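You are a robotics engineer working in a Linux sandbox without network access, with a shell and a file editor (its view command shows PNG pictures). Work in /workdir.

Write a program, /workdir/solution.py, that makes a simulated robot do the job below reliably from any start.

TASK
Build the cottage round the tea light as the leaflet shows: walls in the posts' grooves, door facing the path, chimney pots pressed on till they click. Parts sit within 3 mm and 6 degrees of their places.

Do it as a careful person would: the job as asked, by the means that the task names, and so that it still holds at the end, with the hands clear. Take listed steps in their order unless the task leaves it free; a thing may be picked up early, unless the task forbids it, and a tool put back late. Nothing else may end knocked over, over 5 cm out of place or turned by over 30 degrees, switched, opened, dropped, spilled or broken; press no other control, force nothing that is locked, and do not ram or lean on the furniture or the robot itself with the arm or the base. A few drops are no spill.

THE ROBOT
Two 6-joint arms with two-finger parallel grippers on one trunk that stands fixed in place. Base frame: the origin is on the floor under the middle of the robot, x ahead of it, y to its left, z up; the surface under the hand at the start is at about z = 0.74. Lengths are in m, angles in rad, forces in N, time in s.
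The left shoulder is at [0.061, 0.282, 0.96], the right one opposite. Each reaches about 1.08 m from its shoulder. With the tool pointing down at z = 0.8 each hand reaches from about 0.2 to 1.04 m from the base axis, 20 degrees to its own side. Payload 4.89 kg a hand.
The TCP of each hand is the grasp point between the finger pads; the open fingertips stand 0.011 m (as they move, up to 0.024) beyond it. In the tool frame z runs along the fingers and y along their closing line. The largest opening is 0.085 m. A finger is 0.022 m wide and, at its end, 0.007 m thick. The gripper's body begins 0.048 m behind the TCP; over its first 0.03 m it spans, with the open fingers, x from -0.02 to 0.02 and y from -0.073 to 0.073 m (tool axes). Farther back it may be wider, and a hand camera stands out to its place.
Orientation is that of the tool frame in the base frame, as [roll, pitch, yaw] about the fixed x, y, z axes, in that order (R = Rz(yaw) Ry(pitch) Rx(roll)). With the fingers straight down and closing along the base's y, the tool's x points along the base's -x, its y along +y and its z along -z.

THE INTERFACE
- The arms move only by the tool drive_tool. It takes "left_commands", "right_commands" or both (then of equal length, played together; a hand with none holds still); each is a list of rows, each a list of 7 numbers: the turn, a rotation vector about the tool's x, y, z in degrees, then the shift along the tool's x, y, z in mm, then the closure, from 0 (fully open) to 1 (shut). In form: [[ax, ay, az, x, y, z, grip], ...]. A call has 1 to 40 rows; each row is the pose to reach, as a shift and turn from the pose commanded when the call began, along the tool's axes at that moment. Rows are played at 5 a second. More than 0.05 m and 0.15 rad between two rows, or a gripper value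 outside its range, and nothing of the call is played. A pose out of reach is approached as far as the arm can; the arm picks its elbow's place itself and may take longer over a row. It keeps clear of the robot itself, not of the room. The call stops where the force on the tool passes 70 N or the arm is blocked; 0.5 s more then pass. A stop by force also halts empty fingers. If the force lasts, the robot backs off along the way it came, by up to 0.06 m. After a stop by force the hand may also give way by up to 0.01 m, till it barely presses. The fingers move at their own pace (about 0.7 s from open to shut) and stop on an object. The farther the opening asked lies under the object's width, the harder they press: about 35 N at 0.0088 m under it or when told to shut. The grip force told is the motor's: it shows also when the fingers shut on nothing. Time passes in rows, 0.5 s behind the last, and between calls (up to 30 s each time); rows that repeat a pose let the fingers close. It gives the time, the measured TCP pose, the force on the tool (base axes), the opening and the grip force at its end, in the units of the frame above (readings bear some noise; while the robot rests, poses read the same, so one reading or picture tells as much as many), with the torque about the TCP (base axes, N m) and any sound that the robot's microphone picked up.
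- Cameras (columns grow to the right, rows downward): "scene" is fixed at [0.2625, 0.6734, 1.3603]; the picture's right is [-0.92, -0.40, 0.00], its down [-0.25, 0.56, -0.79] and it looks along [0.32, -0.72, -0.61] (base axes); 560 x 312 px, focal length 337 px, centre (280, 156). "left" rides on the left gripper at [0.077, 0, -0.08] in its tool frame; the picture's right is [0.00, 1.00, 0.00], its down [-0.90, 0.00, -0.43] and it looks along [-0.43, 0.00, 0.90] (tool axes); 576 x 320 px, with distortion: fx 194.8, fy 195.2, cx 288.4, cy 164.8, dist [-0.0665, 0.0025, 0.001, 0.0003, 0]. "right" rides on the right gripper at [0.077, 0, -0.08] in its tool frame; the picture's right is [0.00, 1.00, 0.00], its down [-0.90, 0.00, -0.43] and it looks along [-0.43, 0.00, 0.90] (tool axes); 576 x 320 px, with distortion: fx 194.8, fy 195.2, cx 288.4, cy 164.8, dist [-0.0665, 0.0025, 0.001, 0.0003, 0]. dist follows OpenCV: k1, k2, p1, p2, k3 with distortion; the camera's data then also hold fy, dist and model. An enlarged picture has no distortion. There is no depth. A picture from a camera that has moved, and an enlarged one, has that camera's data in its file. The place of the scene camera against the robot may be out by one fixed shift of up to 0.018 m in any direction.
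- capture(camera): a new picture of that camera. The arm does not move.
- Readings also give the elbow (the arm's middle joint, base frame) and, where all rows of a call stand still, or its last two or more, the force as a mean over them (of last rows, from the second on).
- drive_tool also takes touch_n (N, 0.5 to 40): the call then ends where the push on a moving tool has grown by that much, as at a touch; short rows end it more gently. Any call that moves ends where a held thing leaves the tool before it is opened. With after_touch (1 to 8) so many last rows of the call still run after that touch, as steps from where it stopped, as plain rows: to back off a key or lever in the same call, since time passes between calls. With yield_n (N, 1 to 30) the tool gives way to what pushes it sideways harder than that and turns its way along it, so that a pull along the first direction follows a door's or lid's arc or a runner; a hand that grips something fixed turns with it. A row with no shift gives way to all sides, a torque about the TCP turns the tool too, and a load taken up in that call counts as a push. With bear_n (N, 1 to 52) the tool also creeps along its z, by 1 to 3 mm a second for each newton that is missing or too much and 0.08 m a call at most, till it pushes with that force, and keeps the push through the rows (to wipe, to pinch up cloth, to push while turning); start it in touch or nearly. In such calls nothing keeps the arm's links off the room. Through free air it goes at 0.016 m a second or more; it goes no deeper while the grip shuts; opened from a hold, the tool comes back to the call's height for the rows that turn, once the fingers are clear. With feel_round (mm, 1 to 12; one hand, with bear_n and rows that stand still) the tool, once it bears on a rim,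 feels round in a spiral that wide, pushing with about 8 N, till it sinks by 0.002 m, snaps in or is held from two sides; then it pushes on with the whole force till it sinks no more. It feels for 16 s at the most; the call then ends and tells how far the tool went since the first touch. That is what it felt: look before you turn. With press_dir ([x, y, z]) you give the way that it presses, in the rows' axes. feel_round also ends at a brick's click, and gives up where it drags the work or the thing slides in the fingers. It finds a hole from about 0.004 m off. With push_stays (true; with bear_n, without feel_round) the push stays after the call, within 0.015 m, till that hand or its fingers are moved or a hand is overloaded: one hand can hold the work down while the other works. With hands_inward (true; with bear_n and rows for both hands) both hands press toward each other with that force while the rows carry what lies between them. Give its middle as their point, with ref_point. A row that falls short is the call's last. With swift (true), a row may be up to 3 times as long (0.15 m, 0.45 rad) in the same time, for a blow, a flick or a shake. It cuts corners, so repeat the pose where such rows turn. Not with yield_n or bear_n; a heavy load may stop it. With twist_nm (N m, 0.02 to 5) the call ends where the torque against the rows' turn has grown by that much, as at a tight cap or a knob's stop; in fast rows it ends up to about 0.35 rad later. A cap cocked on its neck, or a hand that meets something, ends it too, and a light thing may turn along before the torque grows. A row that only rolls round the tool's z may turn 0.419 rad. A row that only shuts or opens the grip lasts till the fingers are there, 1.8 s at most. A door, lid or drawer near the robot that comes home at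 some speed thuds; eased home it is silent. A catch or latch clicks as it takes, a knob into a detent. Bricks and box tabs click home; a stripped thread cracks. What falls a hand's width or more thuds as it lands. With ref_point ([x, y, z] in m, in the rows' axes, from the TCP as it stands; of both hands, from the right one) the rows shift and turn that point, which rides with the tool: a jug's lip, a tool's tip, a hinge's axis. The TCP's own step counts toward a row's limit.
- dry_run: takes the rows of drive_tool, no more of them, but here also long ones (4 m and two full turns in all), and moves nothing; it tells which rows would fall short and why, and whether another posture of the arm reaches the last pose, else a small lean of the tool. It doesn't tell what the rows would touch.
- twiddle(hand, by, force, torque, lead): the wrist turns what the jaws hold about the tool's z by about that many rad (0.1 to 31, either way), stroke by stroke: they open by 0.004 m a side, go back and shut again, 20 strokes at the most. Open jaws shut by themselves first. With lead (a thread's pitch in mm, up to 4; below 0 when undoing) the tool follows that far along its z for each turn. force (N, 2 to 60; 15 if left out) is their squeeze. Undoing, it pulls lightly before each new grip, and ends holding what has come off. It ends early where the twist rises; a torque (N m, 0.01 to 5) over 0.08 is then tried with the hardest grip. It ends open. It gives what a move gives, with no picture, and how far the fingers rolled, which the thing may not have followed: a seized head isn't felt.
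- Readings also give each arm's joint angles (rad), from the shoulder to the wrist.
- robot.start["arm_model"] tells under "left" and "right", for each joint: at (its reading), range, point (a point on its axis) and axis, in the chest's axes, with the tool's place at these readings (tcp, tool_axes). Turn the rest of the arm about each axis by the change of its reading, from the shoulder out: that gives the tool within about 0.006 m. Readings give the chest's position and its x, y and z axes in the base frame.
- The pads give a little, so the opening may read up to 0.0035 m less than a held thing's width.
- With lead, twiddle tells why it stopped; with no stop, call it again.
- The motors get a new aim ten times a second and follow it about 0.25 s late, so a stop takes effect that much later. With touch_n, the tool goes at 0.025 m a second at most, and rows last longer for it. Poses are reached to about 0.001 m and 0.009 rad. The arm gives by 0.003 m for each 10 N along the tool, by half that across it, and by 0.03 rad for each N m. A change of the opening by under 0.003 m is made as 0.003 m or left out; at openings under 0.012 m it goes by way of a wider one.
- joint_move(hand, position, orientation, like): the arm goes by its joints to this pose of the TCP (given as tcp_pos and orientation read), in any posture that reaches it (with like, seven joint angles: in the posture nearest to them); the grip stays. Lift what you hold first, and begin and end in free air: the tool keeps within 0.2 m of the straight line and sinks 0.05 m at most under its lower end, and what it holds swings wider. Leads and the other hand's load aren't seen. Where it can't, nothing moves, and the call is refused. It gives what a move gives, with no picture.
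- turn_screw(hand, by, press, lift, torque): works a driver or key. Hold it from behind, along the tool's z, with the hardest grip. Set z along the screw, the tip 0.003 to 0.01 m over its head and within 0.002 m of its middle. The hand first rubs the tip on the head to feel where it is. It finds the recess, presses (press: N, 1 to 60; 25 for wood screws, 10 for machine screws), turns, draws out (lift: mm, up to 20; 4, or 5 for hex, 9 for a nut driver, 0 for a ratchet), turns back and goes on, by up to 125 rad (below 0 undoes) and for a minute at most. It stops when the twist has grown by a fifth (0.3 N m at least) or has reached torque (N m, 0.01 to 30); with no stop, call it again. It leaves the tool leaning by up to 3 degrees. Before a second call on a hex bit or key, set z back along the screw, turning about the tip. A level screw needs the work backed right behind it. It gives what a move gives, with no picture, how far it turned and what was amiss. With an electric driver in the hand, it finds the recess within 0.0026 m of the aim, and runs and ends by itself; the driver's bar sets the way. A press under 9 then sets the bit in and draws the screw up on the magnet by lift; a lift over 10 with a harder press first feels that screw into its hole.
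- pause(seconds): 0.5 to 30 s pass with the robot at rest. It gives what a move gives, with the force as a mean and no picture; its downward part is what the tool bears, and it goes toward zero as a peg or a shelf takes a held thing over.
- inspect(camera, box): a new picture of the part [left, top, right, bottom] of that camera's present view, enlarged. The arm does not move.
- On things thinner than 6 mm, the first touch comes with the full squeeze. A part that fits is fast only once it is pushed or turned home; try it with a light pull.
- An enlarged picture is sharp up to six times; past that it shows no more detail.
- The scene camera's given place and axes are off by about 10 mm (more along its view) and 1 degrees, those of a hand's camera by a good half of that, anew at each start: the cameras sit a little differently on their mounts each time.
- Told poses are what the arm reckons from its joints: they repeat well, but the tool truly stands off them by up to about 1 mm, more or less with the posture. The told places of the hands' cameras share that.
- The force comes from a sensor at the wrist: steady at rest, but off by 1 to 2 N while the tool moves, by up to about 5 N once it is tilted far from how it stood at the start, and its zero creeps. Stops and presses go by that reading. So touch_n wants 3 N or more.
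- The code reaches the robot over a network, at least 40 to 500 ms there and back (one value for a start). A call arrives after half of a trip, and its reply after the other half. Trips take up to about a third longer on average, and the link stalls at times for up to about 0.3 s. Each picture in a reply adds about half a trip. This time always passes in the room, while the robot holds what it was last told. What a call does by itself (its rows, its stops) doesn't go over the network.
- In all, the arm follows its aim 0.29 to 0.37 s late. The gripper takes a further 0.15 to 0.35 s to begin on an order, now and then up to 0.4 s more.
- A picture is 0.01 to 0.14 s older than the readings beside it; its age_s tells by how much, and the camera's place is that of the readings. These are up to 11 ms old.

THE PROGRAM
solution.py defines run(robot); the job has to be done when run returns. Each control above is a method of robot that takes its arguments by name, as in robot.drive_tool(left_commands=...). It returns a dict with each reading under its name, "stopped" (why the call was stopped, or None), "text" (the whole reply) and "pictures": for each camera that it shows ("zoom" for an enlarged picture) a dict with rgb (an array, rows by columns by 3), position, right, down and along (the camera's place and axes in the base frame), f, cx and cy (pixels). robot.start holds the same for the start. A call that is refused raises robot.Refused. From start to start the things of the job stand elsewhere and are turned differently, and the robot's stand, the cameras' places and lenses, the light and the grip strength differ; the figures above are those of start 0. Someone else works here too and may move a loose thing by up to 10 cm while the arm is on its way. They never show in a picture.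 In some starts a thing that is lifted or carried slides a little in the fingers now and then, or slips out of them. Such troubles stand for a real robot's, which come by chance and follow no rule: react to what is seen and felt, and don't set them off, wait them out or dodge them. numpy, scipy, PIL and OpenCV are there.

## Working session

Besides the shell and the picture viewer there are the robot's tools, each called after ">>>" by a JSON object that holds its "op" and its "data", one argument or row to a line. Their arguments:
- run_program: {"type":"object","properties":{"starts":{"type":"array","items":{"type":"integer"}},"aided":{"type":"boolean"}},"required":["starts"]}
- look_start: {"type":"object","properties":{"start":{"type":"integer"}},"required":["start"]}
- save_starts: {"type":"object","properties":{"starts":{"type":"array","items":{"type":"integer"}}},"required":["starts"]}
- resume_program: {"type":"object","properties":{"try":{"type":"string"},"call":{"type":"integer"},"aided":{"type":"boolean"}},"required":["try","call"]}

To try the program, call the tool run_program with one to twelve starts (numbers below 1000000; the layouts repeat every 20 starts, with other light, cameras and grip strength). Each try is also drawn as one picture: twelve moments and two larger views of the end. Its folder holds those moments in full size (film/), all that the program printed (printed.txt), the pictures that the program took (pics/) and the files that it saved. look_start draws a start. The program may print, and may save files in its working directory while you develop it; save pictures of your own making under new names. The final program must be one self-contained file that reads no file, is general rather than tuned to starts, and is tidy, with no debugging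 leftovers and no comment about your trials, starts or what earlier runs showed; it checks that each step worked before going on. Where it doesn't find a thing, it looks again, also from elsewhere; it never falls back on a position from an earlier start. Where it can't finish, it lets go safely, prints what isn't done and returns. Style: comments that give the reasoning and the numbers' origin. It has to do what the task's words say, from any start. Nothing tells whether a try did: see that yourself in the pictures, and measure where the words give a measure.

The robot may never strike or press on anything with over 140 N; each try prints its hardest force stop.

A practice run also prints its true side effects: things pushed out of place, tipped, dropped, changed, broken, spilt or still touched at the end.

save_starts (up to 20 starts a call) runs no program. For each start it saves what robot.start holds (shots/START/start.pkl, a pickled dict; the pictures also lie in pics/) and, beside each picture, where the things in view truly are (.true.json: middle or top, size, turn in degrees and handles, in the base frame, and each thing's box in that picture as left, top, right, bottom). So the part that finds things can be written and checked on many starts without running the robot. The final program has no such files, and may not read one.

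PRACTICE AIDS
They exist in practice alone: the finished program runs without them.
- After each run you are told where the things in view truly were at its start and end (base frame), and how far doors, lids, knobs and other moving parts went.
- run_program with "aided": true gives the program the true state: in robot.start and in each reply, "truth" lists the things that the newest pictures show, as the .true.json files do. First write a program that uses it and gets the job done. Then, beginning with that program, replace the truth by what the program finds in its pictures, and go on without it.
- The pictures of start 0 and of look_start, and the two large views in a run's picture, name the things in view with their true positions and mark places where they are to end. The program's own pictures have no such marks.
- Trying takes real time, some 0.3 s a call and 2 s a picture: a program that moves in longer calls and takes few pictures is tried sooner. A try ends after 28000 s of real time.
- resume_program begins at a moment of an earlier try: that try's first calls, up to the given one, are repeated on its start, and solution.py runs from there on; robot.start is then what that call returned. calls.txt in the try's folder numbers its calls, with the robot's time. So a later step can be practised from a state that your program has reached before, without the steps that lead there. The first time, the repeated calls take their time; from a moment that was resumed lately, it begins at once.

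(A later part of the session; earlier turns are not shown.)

```bash
cd /workdir && cat src/c_vision.py src/d_arm.py
```

```text
# ---------------------------------------------------------------- pictures

def camera_pose(picture):
    axes = np.c_[picture["right"], picture["down"], picture["along"]]
    return pose(Rotation.from_matrix(axes).as_matrix(), picture["position"])


class View:
    """An undistorted picture of a hand camera, with what stood in front of the camera."""

    def __init__(self, picture, arm, gap, rival=()):
        self.rgb = picture["rgb"].astype(np.float32)
        self.smooth = cv2.GaussianBlur(self.rgb, (0, 0), 0.7)
        self.size = np.array(self.rgb.shape[1::-1])
        self.f = picture["f"]
        self.centre = np.array([picture["cx"], picture["cy"]]) - 0.5  # as array indices
        self.arm, self.gap, self.rival = arm, gap, list(rival)
        self.reckoned = camera_pose(picture) @ inverse(arm.told_mount)
        self.mend = np.eye(4)  # see anchor()

    @property
    def tool(self):
        return self.mend @ self.arm.frame @ self.reckoned

    @property
    def camera(self):
        return self.tool @ self.arm.mount

    def colour(self):
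        """Hue (0 red, 90 yellow, 135 green) and strength, which is 0 on the board, lit or not."""
        r, g, b = np.moveaxis(np.log((self.smooth + 3) / self.arm.grey), 2, 0)
        return np.degrees(np.arctan2(g - b, r - g)), np.hypot(r - g, g - b)

    def scale(self, point):
        """Pixels per metre at that point."""
        return self.f / max(carry(inverse(self.camera), point)[2], 0.02)

    def pixels(self, in_camera):
        return self.centre + self.f * in_camera[..., :2] / np.maximum(in_camera[..., 2:], 1e-3)

    def project(self, points):
        return self.pixels(carry(inverse(self.camera), points))

    def ray(self, pixel):
        return unit(self.camera[:3, :3] @ np.r_[(np.asarray(pixel) - self.centre) / self.f, 1.0])

    def at_height(self, pixel, z):
        eye, ray = self.camera[:3, 3], self.ray(pixel)
        return eye + ray * (z - eye[2]) / min(ray[2], -0.05)

    def inside(self, pixels, border=0):
        return ((pixels >= border) & (pixels <= self.size - 1 - border)).all(-1)

    def sample(self, image, pixels):
        grid = pixels.astype(np.float32)
        return cv2.remap(image, grid[..., 0], grid[..., 1], cv2.INTER_LINEAR,
                         borderMode=cv2.BORDER_REPLICATE)

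    def outline(self, things, margin=0.0):
        """The pixels that the (shape, pose) things cover, each grown by margin."""
        mask = np.zeros(self.rgb.shape[:2], np.uint8)
        for shape, t in things:
            seen = inverse(self.camera) @ t
            for solid in shape.solids:
                corners = carry(seen, solid.corners + margin * np.sign(solid.corners - solid.middle))
                if corners[:, 2].max() > 10 * MM:
                    corners[:, 2] = np.maximum(corners[:, 2], 10 * MM)
                    hull = cv2.convexHull(np.round(self.pixels(corners) * 4).astype(np.int32))
                    cv2.fillConvexPoly(mask, hull, 1, shift=2)
        return mask.astype(bool)

    def blockers(self):
        """The camera's own fingers and the other hand, as (shape, pose)."""
        return [(hand_shape(self.gap, True), self.tool)] + self.rival

    def hands(self):
        return self.outline(self.blockers(), 1 * MM)


# ---------------------------------------------------------------- fitting a shape to edges

STEP = 0.5  # px between samples across an edge
FAINT = 0.02  # relative change of colour per px that counts as half an edge; grain gives less


class Edges:
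    """What one picture shows across each of a shape's edges, for one assumed pose."""

    def __init__(self, view, shape, seen, others, reach):
        eye = inverse(seen)[:3, 3]
        self.scale = view.f / np.linalg.norm(eye - shape.middle)  # px per m
        points, along = shape.edge_points(eye, max(5 / self.scale, shape.radius / 30))
        in_camera = carry(seen, points)
        pixels = view.pixels(in_camera)
        tangents = view.pixels(carry(seen, points + along * 0.1 * MM)) - pixels
        # An edge seen end-on has no direction in the picture.
        keep = view.inside(pixels, 3) & (np.linalg.norm(tangents, axis=1) > 0.02 * MM * self.scale)
        camera = view.camera
        for other, t in view.blockers() + list(others):
            local = inverse(t) @ camera
            if keep.any():
                keep[keep] = ~other.hides(carry(local, in_camera[keep]), local[:3, 3], 0.3 * MM)
        self.view, self.points, self.pixels = view, points[keep], pixels[keep]
        tangents = unit(tangents[keep])
        self.normals = tangents[:, ::-1] * (-1, 1)
        half = int(np.clip(reach * self.scale, 3, 60) / STEP)
        self.offsets = np.arange(-half, half + 1) * STEP
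        self.slope = self.strength = np.zeros((0, len(self.offsets)))
        if keep.any():
            across = np.arange(-half - 1, half + 2) * STEP
            grid = self.pixels[:, None] + across[:, None] * self.normals[:, None]
            colours = sum(view.sample(view.smooth, grid + k * tangents[:, None])
                          for k in (-2, -1, 0, 1, 2)) / 5
            self.slope = np.linalg.norm(colours[:, 2:] - colours[:, :-2], axis=2) / (2 * STEP)
            contrast = self.slope / (np.linalg.norm(colours[:, 1:-1], axis=2) + 40)
            self.strength = contrast ** 2 / (contrast ** 2 + FAINT ** 2)

    def moved(self, seen):
        """How far the edges move across themselves (px) when the shape is seen so."""
        return ((self.view.pixels(carry(seen, self.points)) - self.pixels) * self.normals).sum(1)

    def peaks(self):
        """Strength at the sharpest point of each picture edge (else 0), and its exact offset."""
        g = np.pad(self.slope, ((0, 0), (1, 1)), constant_values=np.inf)
        left, mid, right = g[:, :-2], g[:, 1:-1], g[:, 2:]
        # Sharpening rings an edge with weaker ones up to 3 px away.
        top = (mid >= left) & (mid > right) & (mid > 0.5 * ndimage.maximum_filter1d(mid, 13, axis=1))
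        with np.errstate(all="ignore"):
            fine = np.where(top, 0.5 * (left - right) / (left - 2 * mid + right), 0.0)
        return np.where(top, self.strength, 0.0), self.offsets + STEP * fine


class Fit:
    """Result of fit(): the parameters, their standard errors, and the share of edge found."""

    def __init__(self, x, error, support, count):
        self.x, self.error, self.support, self.count = x, error, support, count


def fit(sights, spread, search=True, start=None):
    """Finds the parameters x, about 0 within spread, that lay shapes' edges on the pictures'.

    A sight is (view, shape, seen, others): seen(x) is the shape's pose in that camera's frame,
    others are (shape, pose) that may hide it. Parameters with spread 0 stay as they are.
    """
    spread = np.asarray(spread, float)
    free = np.flatnonzero(spread)
    x = np.zeros(len(spread)) if start is None else np.array(start, float)
    rng = np.random.default_rng(0)
    result = Fit(x, spread, 0.0, 0)

    def linearise(width):
        rows = []
        for view, shape, seen, others in sights:
            here = seen(x)
            steps = [seen(x + 0.01 * spread * np.eye(len(x))[i]) for i in free]
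            travel = np.sqrt(sum(((carry(s, shape.corners[::3]) - carry(here, shape.corners[::3]))
                                  ** 2).sum(1).max() for s in steps)) * 100
            edges = Edges(view, shape, here, others, width * travel)
            if len(edges.points):
                rows.append((edges, np.stack([edges.moved(s) for s in steps], 1) * 100))
        return rows

    # First a wide random search, narrowed round by round, so that no near edge misleads the fit.
    for width in (1.0, 0.35) if search else ():
        rows = linearise(2 * width)
        if not rows:
            return result
        best, cloud = np.zeros((1, len(free))), np.eye(len(free)) * width
        for blur in (0.2, 0.1, 0.05, 0.03):
            tries = np.vstack([best, best[rng.integers(len(best), size=1200)]
                               + rng.normal(size=(1200, len(free))) @ cloud])
            score = -0.004 * ((tries + x[free] / spread[free]) ** 2).sum(1)
            total = sum(len(edges.points) for edges, _ in rows)
            for edges, jacobian in rows:
                soft = max(1.0, blur * width * np.median(np.linalg.norm(jacobian, axis=1))) / STEP
                strength = edges.peaks()[0]
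                field = np.zeros_like(strength)
                for k in range(-int(2.5 * soft), int(2.5 * soft) + 1):
                    field = np.maximum(field, ndimage.shift(strength, (0, k), order=0)
                                       * np.exp(-0.5 * (k / soft) ** 2))
                at = np.rint(tries @ jacobian.T / STEP).astype(int) + field.shape[1] // 2
                at = np.clip(at, 0, field.shape[1] - 1)
                score += field[np.arange(len(field)), at].sum(1) / total
            best = tries[np.argsort(-score)[:25]]
            cloud = np.linalg.cholesky(0.25 * np.cov(best.T).reshape(len(free), -1)
                                       + (0.5 * blur * width) ** 2 * np.eye(len(free))).T
        x[free] += best[0] * spread[free]

    # Then least squares on the nearest edges, with the odd ones weighted down.
    for gate in (2.5, 1.5, 1.0):
        rows = linearise(0.0)
        if not rows:
            return result
        peaks = [edges.peaks() for edges, _ in rows]
        jacobian = np.vstack([j for _, j in rows])
        step = np.zeros(len(free))
        for _ in range(6):
            miss, weight = [], []
            for (edges, j), (strength, offset) in zip(rows, peaks):
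                off = offset - (j @ step)[:, None]
                liking = strength * np.exp(-0.5 * (off / gate) ** 2)
                pick = np.arange(len(off)), liking.argmax(1)
                miss.append(off[pick])
                weight.append(liking[pick])
            miss, weight = np.concatenate(miss), np.concatenate(weight)
            # Neighbouring points err alike, so a point counts as if good to 1 px only.
            normal = jacobian.T @ (jacobian * weight[:, None]) + np.eye(len(free))
            step += np.linalg.solve(normal, jacobian.T @ (weight * miss) - step - x[free] / spread[free])
        x[free] += step * spread[free]
        error = np.zeros(len(x))
        error[free] = np.sqrt(np.diag(np.linalg.inv(normal))) * spread[free]
        result = Fit(x, error, weight.mean(), len(weight))
    return result


def fit_pose(views, shape, guess, spread, others=(), axes=None, give=0.0):
    """Refines a pose; spread is 3 shifts (mm) and 3 turns (degrees).

    The shifts run along the frame axes and the turns go about it; left out, that is the shape's
    own frame moved to its middle. give (mm) is how far each later view may be off the first.
    """
    axes = guess @ pose(at=shape.middle) if axes is None else axes
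    local = inverse(axes) @ guess

    def placed(x):
        return axes @ pose(rot_of(x[3:6]), x[:3]) @ local

    def seen(back, i, x):
        return back @ shift(*x[3 + 3 * i:6 + 3 * i] * (i > 0)) @ placed(x)

    sights = [(view, shape, functools.partial(seen, inverse(view.camera), i), others)
              for i, view in enumerate(views)]
    result = fit(sights, np.r_[np.array(spread[:3]) * MM, np.radians(spread[3:]),
                               [give * MM] * (3 * len(views) - 3)])
    result.pose = placed(result.x)
    return result


def anchor(view, landmarks, others):
    """Shifts a view so that the (shape, pose) landmarks show where they are known to be.

    An arm errs by a millimetre or so. What is then measured in this view is right against the
    landmarks all the same. Returns the share of their edges that was found.
    """
    back = inverse(view.camera)
    sights = [(view, shape, lambda x, t=t: back @ shift(*-x) @ t,
               [other for other in others if other[1] is not t]) for shape, t in landmarks]
    result = fit(sights, [1.2 * MM] * 3)
    if result.support > 0.4:
        view.mend = shift(*result.x) @ view.mend
    return result.support


# ---------------------------------------------------------------- the base, and the camera's mount

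def blobs(mask, least):
    """The connected patches of a mask with at least so many pixels, largest first."""
    count, labels, stats, _ = cv2.connectedComponentsWithStats(mask.astype(np.uint8))
    order = sorted(range(1, count), key=lambda i: -stats[i, cv2.CC_STAT_AREA])
    return [labels == i for i in order if stats[i, cv2.CC_STAT_AREA] >= least]


def centroid(mask):
    return np.argwhere(mask).mean(0)[::-1]


def lawns(view):
    """Green patches with their holes filled. Warm light leaves no other thing's green over red."""
    r, g, b = np.moveaxis(view.smooth, 2, 0)
    green = ndimage.binary_opening((g > r * 1.02) & (g > b * 1.2) & (g > 25), iterations=1)
    return [ndimage.binary_fill_holes(m) for m in blobs(green, 300)]


def spot_base(view, table_z):
    """The base's rough pose from one picture, or None: a green oblong of its size with a path."""
    z = table_z + (BOARD_HIGH + BASE_HIGH) * MM
    for lawn in lawns(view):
        rim = max(cv2.findContours(lawn.astype(np.uint8), cv2.RETR_EXTERNAL, cv2.CHAIN_APPROX_NONE)[0],
                  key=len)[:, 0]
        ground = np.array([view.at_height(p, z)[:2] for p in rim], np.float32)
        middle, sides, angle = cv2.minAreaRect(ground / np.float32(MM))
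        if abs(max(sides) - 187) > 22 or abs(min(sides) - 147) > 20:
            continue
        whole = cv2.fillConvexPoly(np.zeros(lawn.shape, np.uint8), cv2.convexHull(rim), 1)
        blue = view.smooth[..., 2]
        stones = ndimage.binary_erosion(whole, iterations=2) & (blue > 1.7 * np.median(blue[lawn]))
        if stones.sum() < 0.01 * lawn.sum():
            continue
        t = shift(*np.array(middle) * MM, z) @ turn("z", angle + 90 * (sides[1] > sides[0]))
        path = carry(inverse(t), view.at_height(centroid(stones), z))
        return t if path[0] < 0 else t @ turn("z", 180)
    return None


def calibrate(views):
    """Finds how the camera truly sits on the hand, and sets the arm's work frame on the base.

    The views show the base from differently turned and tilted hands. Only the true mount makes
    them all agree. The sockets' dark spots give the first answer and all edges the final one.
    """
    arm, origin = views[0].arm, np.zeros(3)
    sockets = np.array([(x, y, -1.2) for x, y in SOCKETS + [TREE_SOCKET]]) * MM
    pairs = []
    for view in views:
        seen = np.zeros(view.rgb.shape[:2], bool)
        for lawn in lawns(view)[:1]:
            green = view.smooth[..., 1]
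            seen = ndimage.binary_erosion(lawn, iterations=3) & (green < 0.68 * np.median(green[lawn]))
        for spot in blobs(seen & ~view.hands(), 15):
            miss = np.linalg.norm(sockets - view.at_height(centroid(spot), 0.0), axis=1)
            if miss.min() < 25 * MM:
                pairs.append((view, sockets[miss.argmin()], centroid(spot)))
    if len(pairs) < 3 * len(views):
        raise Trouble("too few of the base's sockets show")

    def mount(x):
        return arm.told_mount @ nudged(np.eye(4), x[:6], origin)

    def base(x):
        return nudged(np.eye(4), np.r_[x[6:9], 0, 0, x[9]], origin)

    def seen(view, x):
        return inverse(view.tool @ mount(x)) @ base(x)

    # The mount is said to be off by some 6 mm and 0.6 degrees.
    spread = np.array([0.008] * 3 + [0.012] * 3 + [0.02, 0.02, 0.02, 0.1])
    rough = least_squares(
        lambda x: np.concatenate([v.pixels(carry(seen(v, x), p)) - q for v, p, q in pairs] + [x / spread]),
        np.zeros(10), loss="soft_l1", x_scale=spread)
    result = fit([(v, BASE, functools.partial(seen, v), []) for v in views], spread,
                 search=False, start=rough.x)
    if result.support < 0.6:
        raise Trouble("the pictures of the base do not agree")
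    arm.mount, arm.frame = mount(result.x), inverse(base(result.x)) @ arm.frame

    # The board round the base is a neutral grey, which gives this camera's colour cast.
    round_base = np.array([(x, y, -BASE_HIGH) for x in range(-145, 146, 5) for y in range(-120, 121, 5)
                           if abs(x) > 110 or abs(y) > 90]) * MM
    greys = []
    for view in views:
        pixels = view.project(round_base)
        greys.append(view.sample(view.smooth, pixels[view.inside(pixels)][None])[0] + 1)
    greys = np.vstack(greys)
    arm.grey = np.median(greys / greys[:, 1:2], axis=0)


# ---------------------------------------------------------------- an arm

DOWN = pose(np.diag([-1.0, 1.0, -1.0]))  # fingers down, the camera on the robot's side
WIDEST = 0.085
LINK_RADIUS = 0.06  # of the wrist's housings and the forearm


def lifted(t, height):
    return shift(z=height) @ t


def blend(a, b, extra_turn, step, turn_step):
    """Poses from a (left out) to b: lean and yaw change evenly, the yaw by extra_turn more."""
    leans = [vector_of(rot_onto(-UP, t[:3, 2])) for t in (a, b)]
    yaws = [heading(pose(rot_of(-lean)) @ t @ DOWN) for lean, t in zip(leans, (a, b))]
    swing = wrapped(yaws[1] - yaws[0]) + extra_turn
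    turning = abs(swing) + np.degrees(np.linalg.norm(leans[1] - leans[0]))
    count = max(1, int(np.ceil(max(np.linalg.norm(b[:3, 3] - a[:3, 3]) / step, turning / turn_step))))
    return [pose(rot_of(leans[0] + k * (leans[1] - leans[0])), a[:3, 3] + k * (b[:3, 3] - a[:3, 3]))
            @ turn("z", yaws[0] + k * swing) @ DOWN for k in np.arange(1, count + 1) / count]


class Arm:
    """One arm with its hand and camera. All poses that it takes and gives are in the work frame.

    Each arm errs in its own way, so each has its own idea of where that frame lies.
    """

    def __init__(self, robot, side):
        self.robot, self.side = robot, side
        self.sign = 1 if side == "left" else -1
        self.frame = np.eye(4)  # takes the robot's base frame to the work frame
        self.clicks = 0  # how many it has heard
        self.read(robot.start)
        self.commanded = self.reckoned
        self.closure = 0.0
        self.lens = robot.start["pictures"][side]
        self.told_mount = self.mount = inverse(self.reckoned) @ camera_pose(self.lens)
        self.grey = np.ones(3)
        self.held = None  # (part, its pose in the tool frame)
        self.twin = None  # the other arm

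        model = robot.start["arm_model"][side]
        point, axis = np.array(model["point"]), np.array(model["axis"])
        chest = pose(np.transpose(robot.start["chest axes"]), robot.start["chest position"])
        self.shoulder = chest @ pose(at=point[0])
        self.upper = np.linalg.norm(np.cross(point[3] - point[1], axis[1]))
        self.fore = np.linalg.norm(np.cross(point[4] - point[3], axis[1]))
        self.inward = (point[5] - point[0]) @ axis[1]
        self.knuckle = abs((point[6] - point[5]) @ axis[5])
        self.length = abs((model["tcp"] - point[5]) @ axis[6])

    def read(self, reply):
        self.reply = reply
        rot = Rotation.from_euler("xyz", reply[self.side + "_orientation"]).as_matrix()
        self.reckoned = pose(rot, reply[self.side + "_tcp_pos"])
        self.gap = reply[self.side + "_finger_gap"]
        self.clicks += "snap" in str(reply.get("heard"))

    @property
    def tool(self):
        return self.frame @ self.reckoned

    @property
    def aim(self):
        return self.frame @ self.commanded

    @property
    def load(self):
        return self.held and (self.held[0].kind.shape, self.held[1])

    @property
    def force(self):
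        return self.frame[:3, :3] @ self.reply[self.side + "_wrist_force"]

    def posture(self, t):
        """(elbow's bend, wrist's roll, points along the arm) for the tool at t; None out of reach.

        The limits keep some way off the stretched elbow, the roll's stops at 175 degrees and the
        wrist's dead point, where the tool lies along the elbow's axis.
        """
        shoulder = self.frame @ self.shoulder
        x, y, z, tcp = (inverse(shoulder) @ t)[:3].T
        wrist = tcp - self.length * z
        radius = max(np.hypot(wrist[0], wrist[1]), 0.2)
        azimuth = np.arctan2(wrist[1], wrist[0]) - np.arcsin(self.inward / radius)
        out = np.array([np.cos(azimuth), np.sin(azimuth), 0.0])
        across = np.array([-out[1], out[0], 0.0])
        onward = unit((z @ out) * UP - z[2] * out)
        knuckle = wrist - self.knuckle * onward
        far, high = knuckle @ out, knuckle[2]
        cosine = (far ** 2 + high ** 2 - self.upper ** 2 - self.fore ** 2) / (2 * self.upper * self.fore)
        bend = np.arccos(np.clip(cosine, -1, 1))
        roll = np.degrees(np.arctan2(y @ onward, -x @ onward))
        if not 0.22 < bend < 2.7 or abs(roll) > 168 or abs(z @ across) > 0.9 or radius < 0.25:
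            return None
        rise = np.arctan2(high, far) + np.arctan2(self.fore * np.sin(bend), self.upper + self.fore * cosine)
        elbow = self.upper * (np.cos(rise) * out + np.sin(rise) * UP)
        outer = knuckle - self.inward * across
        points = [wrist, (wrist + knuckle) / 2, knuckle, (knuckle + outer) / 2]
        return bend, roll, carry(shoulder, np.vstack([points, np.linspace(outer, elbow, 7)]))

    def within_reach(self, t, pivot):
        """t, leant towards the shoulder about pivot as far as it takes to reach it with ease."""
        axis = unit(np.cross(pivot - (self.frame @ self.shoulder)[:3, 3], UP))
        for lean in range(0, 46, 5):
            leant = nudged(t, np.r_[0, 0, 0, axis * np.radians(lean)], pivot)
            posture = self.posture(leant)
            if posture and posture[0] > 0.45:
                return leant
        return None

    def drive(self, path, whole=False, **options):
        """Plays the poses as rows; returns why the robot stopped, or None.

        The motors' aim moves in steps of 1 mm along the tool's axes. With whole, the rows are
        rounded to them, so that a straight push does not start with a stray step sideways.
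        """
        while len(path):
            back, rows = inverse(self.aim), []
            for t in path[:40]:
                step = back @ t
                swing, travel = np.degrees(vector_of(step)), step[:3, 3] / MM
                if rows and np.linalg.norm(swing) > 150:
                    break
                rows.append(np.r_[swing, travel.round() if whole else travel, self.closure])
            reply = self.robot.drive_tool(**{self.side + "_commands": np.array(rows).tolist()}, **options)
            self.read(reply)
            last = pose(rot_of(np.radians(rows[-1][:3])), rows[-1][3:6] * MM)
            self.commanded = self.reckoned if reply["stopped"] else self.commanded @ last
            if self.held and (self.gap < 1.5 * MM or "left the tool" in str(reply["stopped"])):
                (part, grip), self.held = self.held, None
                part.last = (self.tool @ grip)[:3, 3]
                raise Gone(f"the {part.kind.name} slipped out of the fingers")
            if reply["stopped"]:
                return reply["stopped"]
            path = path[len(rows):]
        return None

    def corrected(self, target):
        """What to command so that the tool reads target, given how far it is off its aim now."""
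        return self.aim @ inverse(self.tool) @ target

    def slide(self, travel, step, **options):
        """Moves straight by the vector travel, in rows of that length."""
        count = max(1, round(np.linalg.norm(travel) / step))
        return self.drive([pose(at=travel * k / count) @ self.aim for k in range(1, count + 1)],
                          whole=True, **options)

    def set_gap(self, gap):
        self.closure = float(np.clip(1 - gap / WIDEST, 0, 1))
        self.drive([self.aim])

    def settle(self, target, point):
        """Brings the point, given in the tool frame, as near as can be to where target has it.

        The aim moves in steps of 1 mm and 0.5 degrees, but the readings are ten times finer. A
        step of tilt swings a far point by part of a millimetre, and so serves as a vernier.
        """
        for _ in range(5):
            miss = inverse(self.tool) @ target
            wanted, level = np.degrees(vector_of(miss)), self.tool[:2, :3]
            best = []
            for about_x, about_y, along_z in itertools.product((0, -1, 1), repeat=3):
                swing = (np.round(wanted * 2) + (about_x, about_y, 0)) / 2
                rot = rot_of(np.radians(swing))
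                needed = (carry(miss, point) - rot @ point) / MM
                options = np.round(needed) + [(i, 0, along_z) for i in (0, -1, 1)]
                for travel in options:
                    cost = (np.sum((level @ (travel - needed)) ** 2) + 0.02 * np.sum((travel - needed) ** 2)
                            + 0.15 * np.sum((swing - wanted) ** 2))
                    moves = swing.any() or travel.any()
                    best.append((cost + 0.03 * moves, moves, pose(rot, travel * MM)))
            _, moves, step = min(best, key=lambda option: option[0])
            if not moves:
                break
            stopped = self.drive(blend(self.aim, self.aim @ step, 0, 0.01, 3) + [self.aim @ step])
            if stopped:
                return stopped
        return None

    def look(self, points, margin=8 * MM):
        """An enlarged picture that takes in the points, with a margin round them."""
        lens = self.lens
        seen = carry(inverse(self.tool @ self.mount), np.atleast_2d(points))
        flat = seen[:, :2] / np.maximum(seen[:, 2:], 0.02)
        rim = margin / np.median(seen[:, 2])
        corners = np.clip([flat.min(0) - rim, flat.max(0) + rim], -1.8, 1.8)
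        corners *= 1 + lens.get("dist", [0])[0] * (corners ** 2).sum(1, keepdims=True) * 0.8
        corners = corners * lens["f"] + (lens["cx"], lens["cy"])
        full = np.array(lens["rgb"].shape[1::-1])
        size = full * np.clip(((corners[1] - corners[0]) / full).max(), 1 / 6, 1)
        low = np.clip(corners.mean(0) - size / 2, 0, full - size)
        reply = self.robot.inspect(camera=self.side, box=[int(round(v)) for v in (*low, *(low + size))])
        return View(reply["pictures"]["zoom"], self, self.gap, [(hand_shape(self.twin.gap), self.twin.tool)])
```

```bash
cd /workdir && cat src/e_parts.py src/f_room.py
```

```text
# ---------------------------------------------------------------- kinds of parts

class Kind:
    """What is known of a kind of part.

    colour: least and greatest hue and least strength of its paint; painted: the solids with it.
    spins: turns about its z that leave it the same; twins: turns that leave much the same outline.
    ups: its directions that can point up when it rests on level ground.
    holds: the ways to grip it. entry: how deep it slides into its place (mm).
    """

    def __init__(self, name, shape, colour, painted, spins, twins, ups, holds, entry):
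        self.name, self.shape, self.colour, self.spins, self.twins = name, shape, colour, spins, twins
        self.ups, self.holds, self.entry = np.array(ups, float), holds, entry * MM
        self.round = len(spins) > 4
        paint = Shape(shape.solids[painted])
        self.paint_middle, self.paint_radius = paint.middle, paint.radius
        self.paint = paint.corners[ConvexHull(paint.corners).vertices] - paint.middle

    def mask(self, view):
        hue, strength = view.colour
        return (self.colour[0] < hue) & (hue < self.colour[1]) & (strength > self.colour[2])


# Pitches of the hand about the closing line. At 14, 27 and 45 degrees a vertical push runs
# evenly over the motors' 1 mm steps.
PITCHES = [0, 180] + [s * a for a in (14, 26.5, 37, 45, 53, 63.5, 76, 90, 116.5, 135) for s in (1, -1)]


def grips(high, yaws, width, bites):
    """Holds round a point on the part's axis, as (tool's pose in the part's frame, width, fee).

    bites tell how far the fingertips reach past that point; the deepest is the best.
    """
    return [(shift(z=high * MM) @ turn("z", yaw) @ turn("y", pitch) @ DOWN
             @ shift(z=bite * MM - finger_tip(width * MM)), width * MM, 0.2 * (bites[0] - bite))
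            for yaw, pitch, bite in itertools.product(yaws, PITCHES, bites)]


def edge_grips(high, across, width):
    """Holds for a wall that has fallen: from either face, with the pads on two opposite edges.

    On flat ground the pads' lowest corner can reach just past the middle of its thickness.
    """
    holds = []
    for face, yaw, pitch, depth in itertools.product((90, -90), (0, 180), PITCHES, (6, 0.6)):
        if abs(pitch) < 70:
            hand = turn("y", pitch) @ DOWN
            corner = lowest_point(hand, width * MM)
            holds.append((shift(z=high * MM) @ turn("x", face) @ turn("z", yaw + across)
                          @ pose(at=-corner - UP * depth * MM) @ hand, width * MM, 3.5 - 0.3 * depth))
    return holds


def wall_kind(name, shape, length):
    holds = (grips(64, (0, 180), 4, (12, 8)) + edge_grips(67, 90, length)
             + edge_grips(WALL_HIGH / 2, 90, length) + edge_grips(WALL_HIGH / 2, 0, WALL_HIGH))
    return Kind(name, shape, (10, 100, 0.07), WHOLE, [0, 180], [turn("y", a) for a in (90, 180, 270)],
                [(0, 1, 0), (0, -1, 0), UP], holds, POST_HIGH)


ALL_ROUND, SQUARE = range(0, 360, 15), range(0, 360, 90)
WHOLE = slice(None)
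OVER = turn("x", 180)
# The tea light's white is the table's, so it is told by its flame.
TEA_LIGHT = Kind("tea light", LIGHT, (57, 100, 0.4), slice(1, None), ALL_ROUND, [OVER], [UP, (1, 0, 0)],
                 grips(14, [0], 37, (5.5, 3.5, 1.5, -0.5, -2.5)), 6)
CORNER_POST = Kind("post", POST, (30, 64, 0.3), slice(0, 4), [0],
                   [flip @ turn("z", a) for flip in (np.eye(4), OVER) for a in SQUARE],
                   [(1, 0, 0), (0, 1, 0), (-1, 0, 0), (0, -1, 0), UP],
                   grips(63, SQUARE, 18, (14, 10, 6, 3, 0)) + grips(40, SQUARE, 18, (7, 3, 0)), 11)
WALLS = PLAIN_WALL, WINDOW_WALL, DOOR_WALL = (
    wall_kind("plain wall", PLAIN, 82), wall_kind("window wall", WINDOW, 66), wall_kind("door wall", DOOR, 82))
COTTAGE_ROOF = Kind("roof", ROOF, (5, 33, 0.55), slice(1, 3), [0, 180], [turn("z", 90)], [UP],
                    grips(51, (0, 180), 14, (7, 5, 3, 0)), 6)
CHIMNEY_POT = Kind("chimney pot", POT, (25, 56, 0.33), WHOLE, ALL_ROUND, [OVER], [UP, (1, 0, 0), -UP],
                   grips(11, [0], 18, (8, 6, 4, 2, 0)), 11)
FIR_TREE = Kind("fir tree", TREE, (125, 170, 0.4), slice(2, None), ALL_ROUND, [OVER], [UP],
                grips(15, [0], 28, (9, 6, 3, 0)), 10)


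class Part:
    """One part of the kit. Its pose is None while it is lost or in a hand."""

    def __init__(self, kind, t=None):
        self.kind, self.pose = kind, t
        self.last = None  # the point where it was last known to be
        self.seated = False


# ---------------------------------------------------------------- telling a part's pose from pictures

def tilt(t):
    return angle_between(t[:3, 2], UP)


def ground(point):
    """Height of the base, board or table under a point."""
    x, y = np.abs(point[:2]) / MM
    return MM * (0 if x < 92 and y < 72 else BOARD_Z if x < 155 and y < 380 else TABLE_Z)


def patches(view, kind, known, point):
    """(patches of a kind's paint that no known thing explains, the pixels that those things hide).

    The patches must be of a size that such a part can have near point.
    """
    hidden = view.outline([thing for thing in known if thing[0] is not PLATE], 1.5 * MM) | view.hands()
    size = kind.paint_radius * view.scale(point)
    mask = kind.mask(view) & ~hidden
    if size > 15:
        mask = ndimage.binary_opening(mask, iterations=1)
    found = [ndimage.binary_fill_holes(m) for m in blobs(mask, max(4, 0.12 * size ** 2))]
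    return [m for m in found if np.ptp(np.argwhere(m), axis=0).max() < 3.2 * size + 2], hidden


def meeting_point(views, pixels):
    """The point nearest to the sight lines through the pixels."""
    across = [np.eye(3) - np.outer(*[v.ray(p)] * 2) for v, p in zip(views, pixels)]
    return np.linalg.solve(sum(across), sum(a @ v.camera[:3, 3] for a, v in zip(across, views)))


@functools.cache
def orientations(is_round):
    """Rotations some 12 degrees apart; a round part needs none about its own axis."""
    k = np.arange(300)
    z = 1 - k / 149.5
    axes = np.c_[np.sqrt(1 - z * z) * np.cos(2.39996 * k), np.sqrt(1 - z * z) * np.sin(2.39996 * k), z]
    return np.array([rot_onto(UP, axis) @ turn("z", a)[:3, :3] for axis in axes
                     for a in ([0] if is_round else range(0, 180, 12))])


def outline_poses(kind, views, masks, hiddens, middle):
    """The poses, well apart, whose outlines match the masks best; the first is an upright one.

    Outlines are compared by how far they reach in twelve directions. A part may reach past its
    mask where something hides it.
    """
    rots = orientations(kind.round)
    spokes = np.einsum("nij,pj->npi", rots, kind.paint)
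    middles = np.tile(middle, (len(rots), 1))
    rose = np.array([[np.cos(a), np.sin(a)] for a in np.arange(12) * np.pi / 6])
    borders = []
    for mask, hidden in zip(masks, hiddens):
        pixels = np.argwhere(mask)[:, ::-1]
        u, v = pixels[(pixels @ rose.T).argmax(0)].T
        cut = ndimage.binary_dilation(hidden, iterations=3, border_value=1)[v, u]
        borders.append(((pixels @ rose.T).max(0), cut))
    for _ in range(3):
        normal, pull, cost = 1e-3 * np.eye(3), np.zeros_like(middles), np.zeros(len(rots))
        for view, (border, cut) in zip(views, borders):
            short = (border - (view.project(spokes + middles[:, None]) @ rose.T).max(1)) / view.scale(middle)
            short = np.where(cut & (short < 0), 0.2 * short, short)
            ways = rose @ view.camera[:3, :2].T
            normal, pull, cost = normal + ways.T @ ways, pull + short @ ways, cost + np.abs(short).mean(1)
        middles += pull @ np.linalg.inv(normal)
    order = np.argsort(cost)
    picked = [next(i for i in order if rots[i, 2, 2] > 0.9999)]
    for i in order:
        if len(picked) < 5 and all(np.trace(rots[i].T @ rots[j]) < 2.9 for j in picked):  # 18 degrees
            picked.append(i)
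    return [pose(rots[i], middles[i] - rots[i] @ kind.paint_middle) for i in picked]


def merit(result):
    """Edges found count for a pose and edges missing count against it."""
    return result.count * (result.support - 0.55)


def levelled(kind, t):
    """A round part that leans or lies, turned about its axis so that its x rises most steeply."""
    if kind.round and 2 < tilt(t) < 178:
        return t @ turn("z", np.degrees(np.arctan2(t[2, 1], t[2, 0])))
    return t


def on_ground(kind, t):
    """The nearest pose in which the part rests on level ground."""
    t = levelled(kind, t)
    up = max(kind.ups @ t[:3, :3].T, key=lambda direction: direction[2])
    t = nudged(t, np.r_[0, 0, 0, vector_of(rot_onto(up, UP))], carry(t, kind.shape.middle))
    return lifted(t, ground(carry(t, kind.shape.middle)) - carry(t, kind.shape.corners)[:, 2].min())


def level_axes(t, shape):
    return pose(at=carry(t, shape.middle))


def read_pose(kind, views, point, known):
    """Fits of a part of that kind near point, the best first; none if its paint doesn't show."""
    masks, hiddens = [], []
    for view in views:
        found, hidden = patches(view, kind, known, point)
        if not found:
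            return []
        masks.append(min(found, key=lambda m: np.linalg.norm(centroid(m) - view.project(point))))
        hiddens.append(hidden)
    middle = meeting_point(views, [centroid(m) for m in masks])
    about_paint = pose(at=kind.paint_middle)
    slack = 1.0 + 0.03 * kind.paint_radius / MM

    def polished(t):
        return fit_pose(views, kind.shape, t, [0.7, 0.7, 0.7, 2, 2, 0 if kind.round else 2], known, give=0.4)

    def refined(t):
        return polished(fit_pose(views, kind.shape, t, [slack] * 3 + [8, 8, 0 if kind.round else 8], known,
                                 axes=t @ about_paint).pose)

    def grounded(t):
        """Resting on the ground leaves three unknowns of six, so the search can be a wider one."""
        t = on_ground(kind, t)
        return polished(fit_pose(views, kind.shape, t, [2 * slack, 2 * slack, 0.3, 0, 0, 8], known,
                                 axes=level_axes(t, kind.shape)).pose)

    guesses = outline_poses(kind, views, masks, hiddens, middle)
    fits = [way(t) for t in guesses for way in (refined, grounded)]
    best = max(fits, key=merit).pose
    fits += [refined(best @ about_paint @ twin @ inverse(about_paint)) for twin in kind.twins]
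    return sorted(fits + [refined(best), grounded(best)], key=merit, reverse=True)


def settled(kind, views, result, known):
    """The fit made to rest exactly on the ground, if that suits the pictures as well."""
    t = on_ground(kind, result.pose)
    other = fit_pose(views, kind.shape, t, [1, 1, 0.5, 0, 0, 2], known, level_axes(t, kind.shape), give=0.4)
    return other if other.support > result.support - 0.06 else result


# ---------------------------------------------------------------- the room: what is where, and ways through it

HERE = np.eye(4)
LOW = [(PLATE, HERE), (HOLDERS, HERE)]
FIXED = LOW + [(LEAFLET, HERE), (NEIGHBOURS, HERE)]
HOUSE = np.array([HOUSE_X, 0, POST_HIGH]) * MM
HEADROOM = 0.085  # over the tallest loose part, wherever it may have got to
ROW, TURN_ROW = 0.04, 7.5  # m and degrees a row in free air; the robot allows 0.05 and 8.6


def view_pose(arm, point, yaw, lean, distance, pitch=None):
    """The tool pose from which the camera sees point from so far, looking along yaw.

    The sight line leans by lean from the vertical. The fingers fill the picture from 34 degrees
    off the tool's axis, so for a flatter sight line the tool is pitched too.
    """
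    pitch = min(0, 30 - lean) if pitch is None else pitch
    t = turn("z", yaw) @ turn("y", pitch) @ DOWN
    eye = point + distance * (turn("z", yaw) @ turn("y", -lean))[:3, 2]
    return arm.within_reach(pose(t[:3, :3], eye - t[:3, :3] @ arm.mount[:3, 3]), point)


def vantage(arm):
    """Where an idle arm waits: clear of the other, with a slanting view of the cottage."""
    return view_pose(arm, HOUSE, -55 * arm.sign, 55, 0.43)


class Room:
    """The parts, the fixed things and both arms; moves the arms without touching any of them."""

    def __init__(self, robot):
        self.robot = robot
        self.left, self.right = self.arms = Arm(robot, "left"), Arm(robot, "right")
        self.left.twin, self.right.twin = self.right, self.left
        self.parts = []

    def things(self, *but):
        """Everything above the table that is known, as (shape, pose)."""
        return FIXED + [(part.kind.shape, part.pose) for part in self.parts
                        if part.pose is not None and part not in but]

    def nearest_arm(self, point):
        return min(self.arms, key=lambda arm: np.linalg.norm((arm.frame @ arm.shoulder)[:3, 3] - point))

    def leeway(self, arm, t, gap, things, enough, load=None, rival=None, table=True):
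        """The least room, up to enough, round the hand at t; -1 if the arm can't be there.

        load is the (shape, pose in the tool frame) that it carries, rival the other hand's pose.
        """
        def body(of, at):
            posture = of.posture(at)
            hand = carry(at, [(0, 0, -0.03), (0, 0, -0.1), (0, 0, -0.17), (0.05, 0, -0.1)])
            return posture and (posture[2], np.vstack([posture[2], hand]))

        mine, theirs = body(arm, t), body(arm.twin, arm.twin.tool if rival is None else rival)
        if not mine or theirs and np.linalg.norm(mine[1][:, None] - theirs[1], axis=2).min() < 2.2 * LINK_RADIUS:
            return -1.0
        things = [(TABLE, HERE)] * table + things
        for shape, at in things:
            links = carry(inverse(at), mine[0])
            if (np.linalg.norm(links - shape.middle, axis=1).min() < shape.radius + LINK_RADIUS
                    and min(solid.distance(links).min() for solid in shape.solids) < LINK_RADIUS):
                return -1.0
        if load:
            enough = load[0].clearance(t @ load[1], things, enough)
        return hand_shape(gap).clearance(t, things, enough)

    def in_open(self, arm, t, margin, rival=None):
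        """Whether the hand at t has that margin all round. An empty one also keeps high up."""
        if not arm.held and carry(t, hand_shape(arm.gap, True).corners)[:, 2].min() < HEADROOM:
            return False
        return self.leeway(arm, t, arm.gap, self.things(), margin, arm.load, rival) >= margin

    def route(self, arm, goal, margin):
        """The rows of the shortest way to goal that keeps the margin; None if there is none.

        Both ends may lie in tight places, which are left and entered straight from above or from
        the shoulder's side. In between the way leads over stops in the open. A leg is checked
        only once it lies on the shortest way.
        """
        things, stops, needs = self.things(), [arm.aim, goal], {}
        if not arm.posture(goal):
            return None

        def clear(t, needed):
            return self.leeway(arm, t, arm.gap, things, needed, arm.load) >= needed

        for end, t in enumerate(stops[:2]):
            tight = np.clip(self.leeway(arm, t, arm.gap, things, margin, arm.load) - 1 * MM, -0.02, 5 * MM)
            back = unit(((arm.frame @ arm.shoulder)[:3, 3] - t[:3, 3]) * (1, 1, 0))
            for height in (0.015, 0.03, 0.05, 0.075, 0.1, 0.135, 0.18, 0.24):
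                up = lifted(t, height)
                rungs = [up, pose(at=back * height) @ up]
                if not arm.posture(up):
                    rungs.append(arm.within_reach(up, up[:3, 3]))
                for rung in rungs:
                    if rung is not None and self.in_open(arm, rung, margin):
                        needs[end, len(stops)] = needs[len(stops), end] = tight
                        stops.append(rung)
        stops.append(vantage(arm))
        opens = [i for i, t in enumerate(stops) if self.in_open(arm, t, margin)]
        needs.update({leg: margin for leg in itertools.permutations(opens, 2) if leg not in needs})

        lengths = np.zeros((len(stops), len(stops)))
        for i, j in needs:
            step = inverse(stops[i]) @ stops[j]
            lengths[i, j] = (0.03 + np.linalg.norm(step[:3, 3])
                             + 0.08 * np.arccos(np.clip((np.trace(step) - 2) / 2, -1, 1)))

        @functools.cache
        def rows(i, j):
            a, b = stops[i], stops[j]
            for extra_turn in (0, 360 * np.sign(wrapped(heading(a @ DOWN) - heading(b @ DOWN)))):
                if all(clear(t, needs[i, j]) for t in blend(a, b, extra_turn, 0.012, 5)):
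                    # The arm follows a third of a second late, so a corner's row is repeated.
                    return blend(a, b, extra_turn, ROW, TURN_ROW) + [b]
            return None

        while True:
            before = dijkstra(lengths, indices=0, return_predecessors=True)[1]
            if before[1] < 0:
                return None
            way = [1]
            while way[0]:
                way.insert(0, before[way[0]])
            blocked = next((leg for leg in zip(way, way[1:]) if rows(*leg) is None), None)
            if blocked is None:
                return [t for leg in zip(way, way[1:]) for t in rows(*leg)]
            lengths[blocked] = 0

    def travel(self, arm, goal):
        """Takes the hand to goal, once the other one is out of the way."""
        self.rest(arm.twin)
        self.go(arm, goal)

    def go(self, arm, goal):
        path = goal is not None and (self.route(arm, goal, 14 * MM) or self.route(arm, goal, 7 * MM))
        if not path:
            raise Trouble(f"no clear way for the {arm.side} hand")
        stopped = arm.drive(path)
        if stopped:
            raise Trouble(f"the {arm.side} hand was stopped: {stopped}")

    def waiting(self, arm):
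        return np.allclose(arm.aim, vantage(arm), atol=0.01)

    def rest(self, arm):
        if not self.waiting(arm):
            self.go(arm, vantage(arm))
            if arm.closure > 0:
                arm.set_gap(WIDEST)  # else the fingers stand in the camera's way

    def observe(self, arm, points, lean, distance, earlier=(), but=(), margin=8 * MM):
        """A picture of the points from the handiest free side, well apart from earlier views."""
        points = np.atleast_2d(points)
        middle, things = points.mean(0), self.things(*but)
        options = []
        for yaw, farther in itertools.product(range(-180, 180, 30), (0, 0.05, 0.12)):
            t = view_pose(arm, middle, yaw, lean, distance + farther)
            if t is None:
                continue
            eye = carry(t, arm.mount[:3, 3])
            alike = [angle_between(eye - middle, view.camera[:3, 3] - middle) for view in earlier]
            hidden = np.zeros(len(points), bool)
            for shape, at in things:
                hidden |= shape.hides(carry(inverse(at), points), carry(inverse(at), eye), -1 * MM)
            cost = (np.linalg.norm(vector_of(inverse(arm.aim) @ t)) + abs(arm.posture(t)[1]) / 150
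                    + 12 * hidden.mean() + 20 * farther + sum(max(0, 40 - a) / 6 for a in alike))
            options.append((cost, t))
        for _, t in sorted(options, key=lambda option: option[0]):
            if self.in_open(arm, t, 20 * MM, vantage(arm.twin)):
                self.travel(arm, t)
                return arm.look(points, margin)
        raise Trouble(f"the {arm.side} camera finds no place to look from")
```

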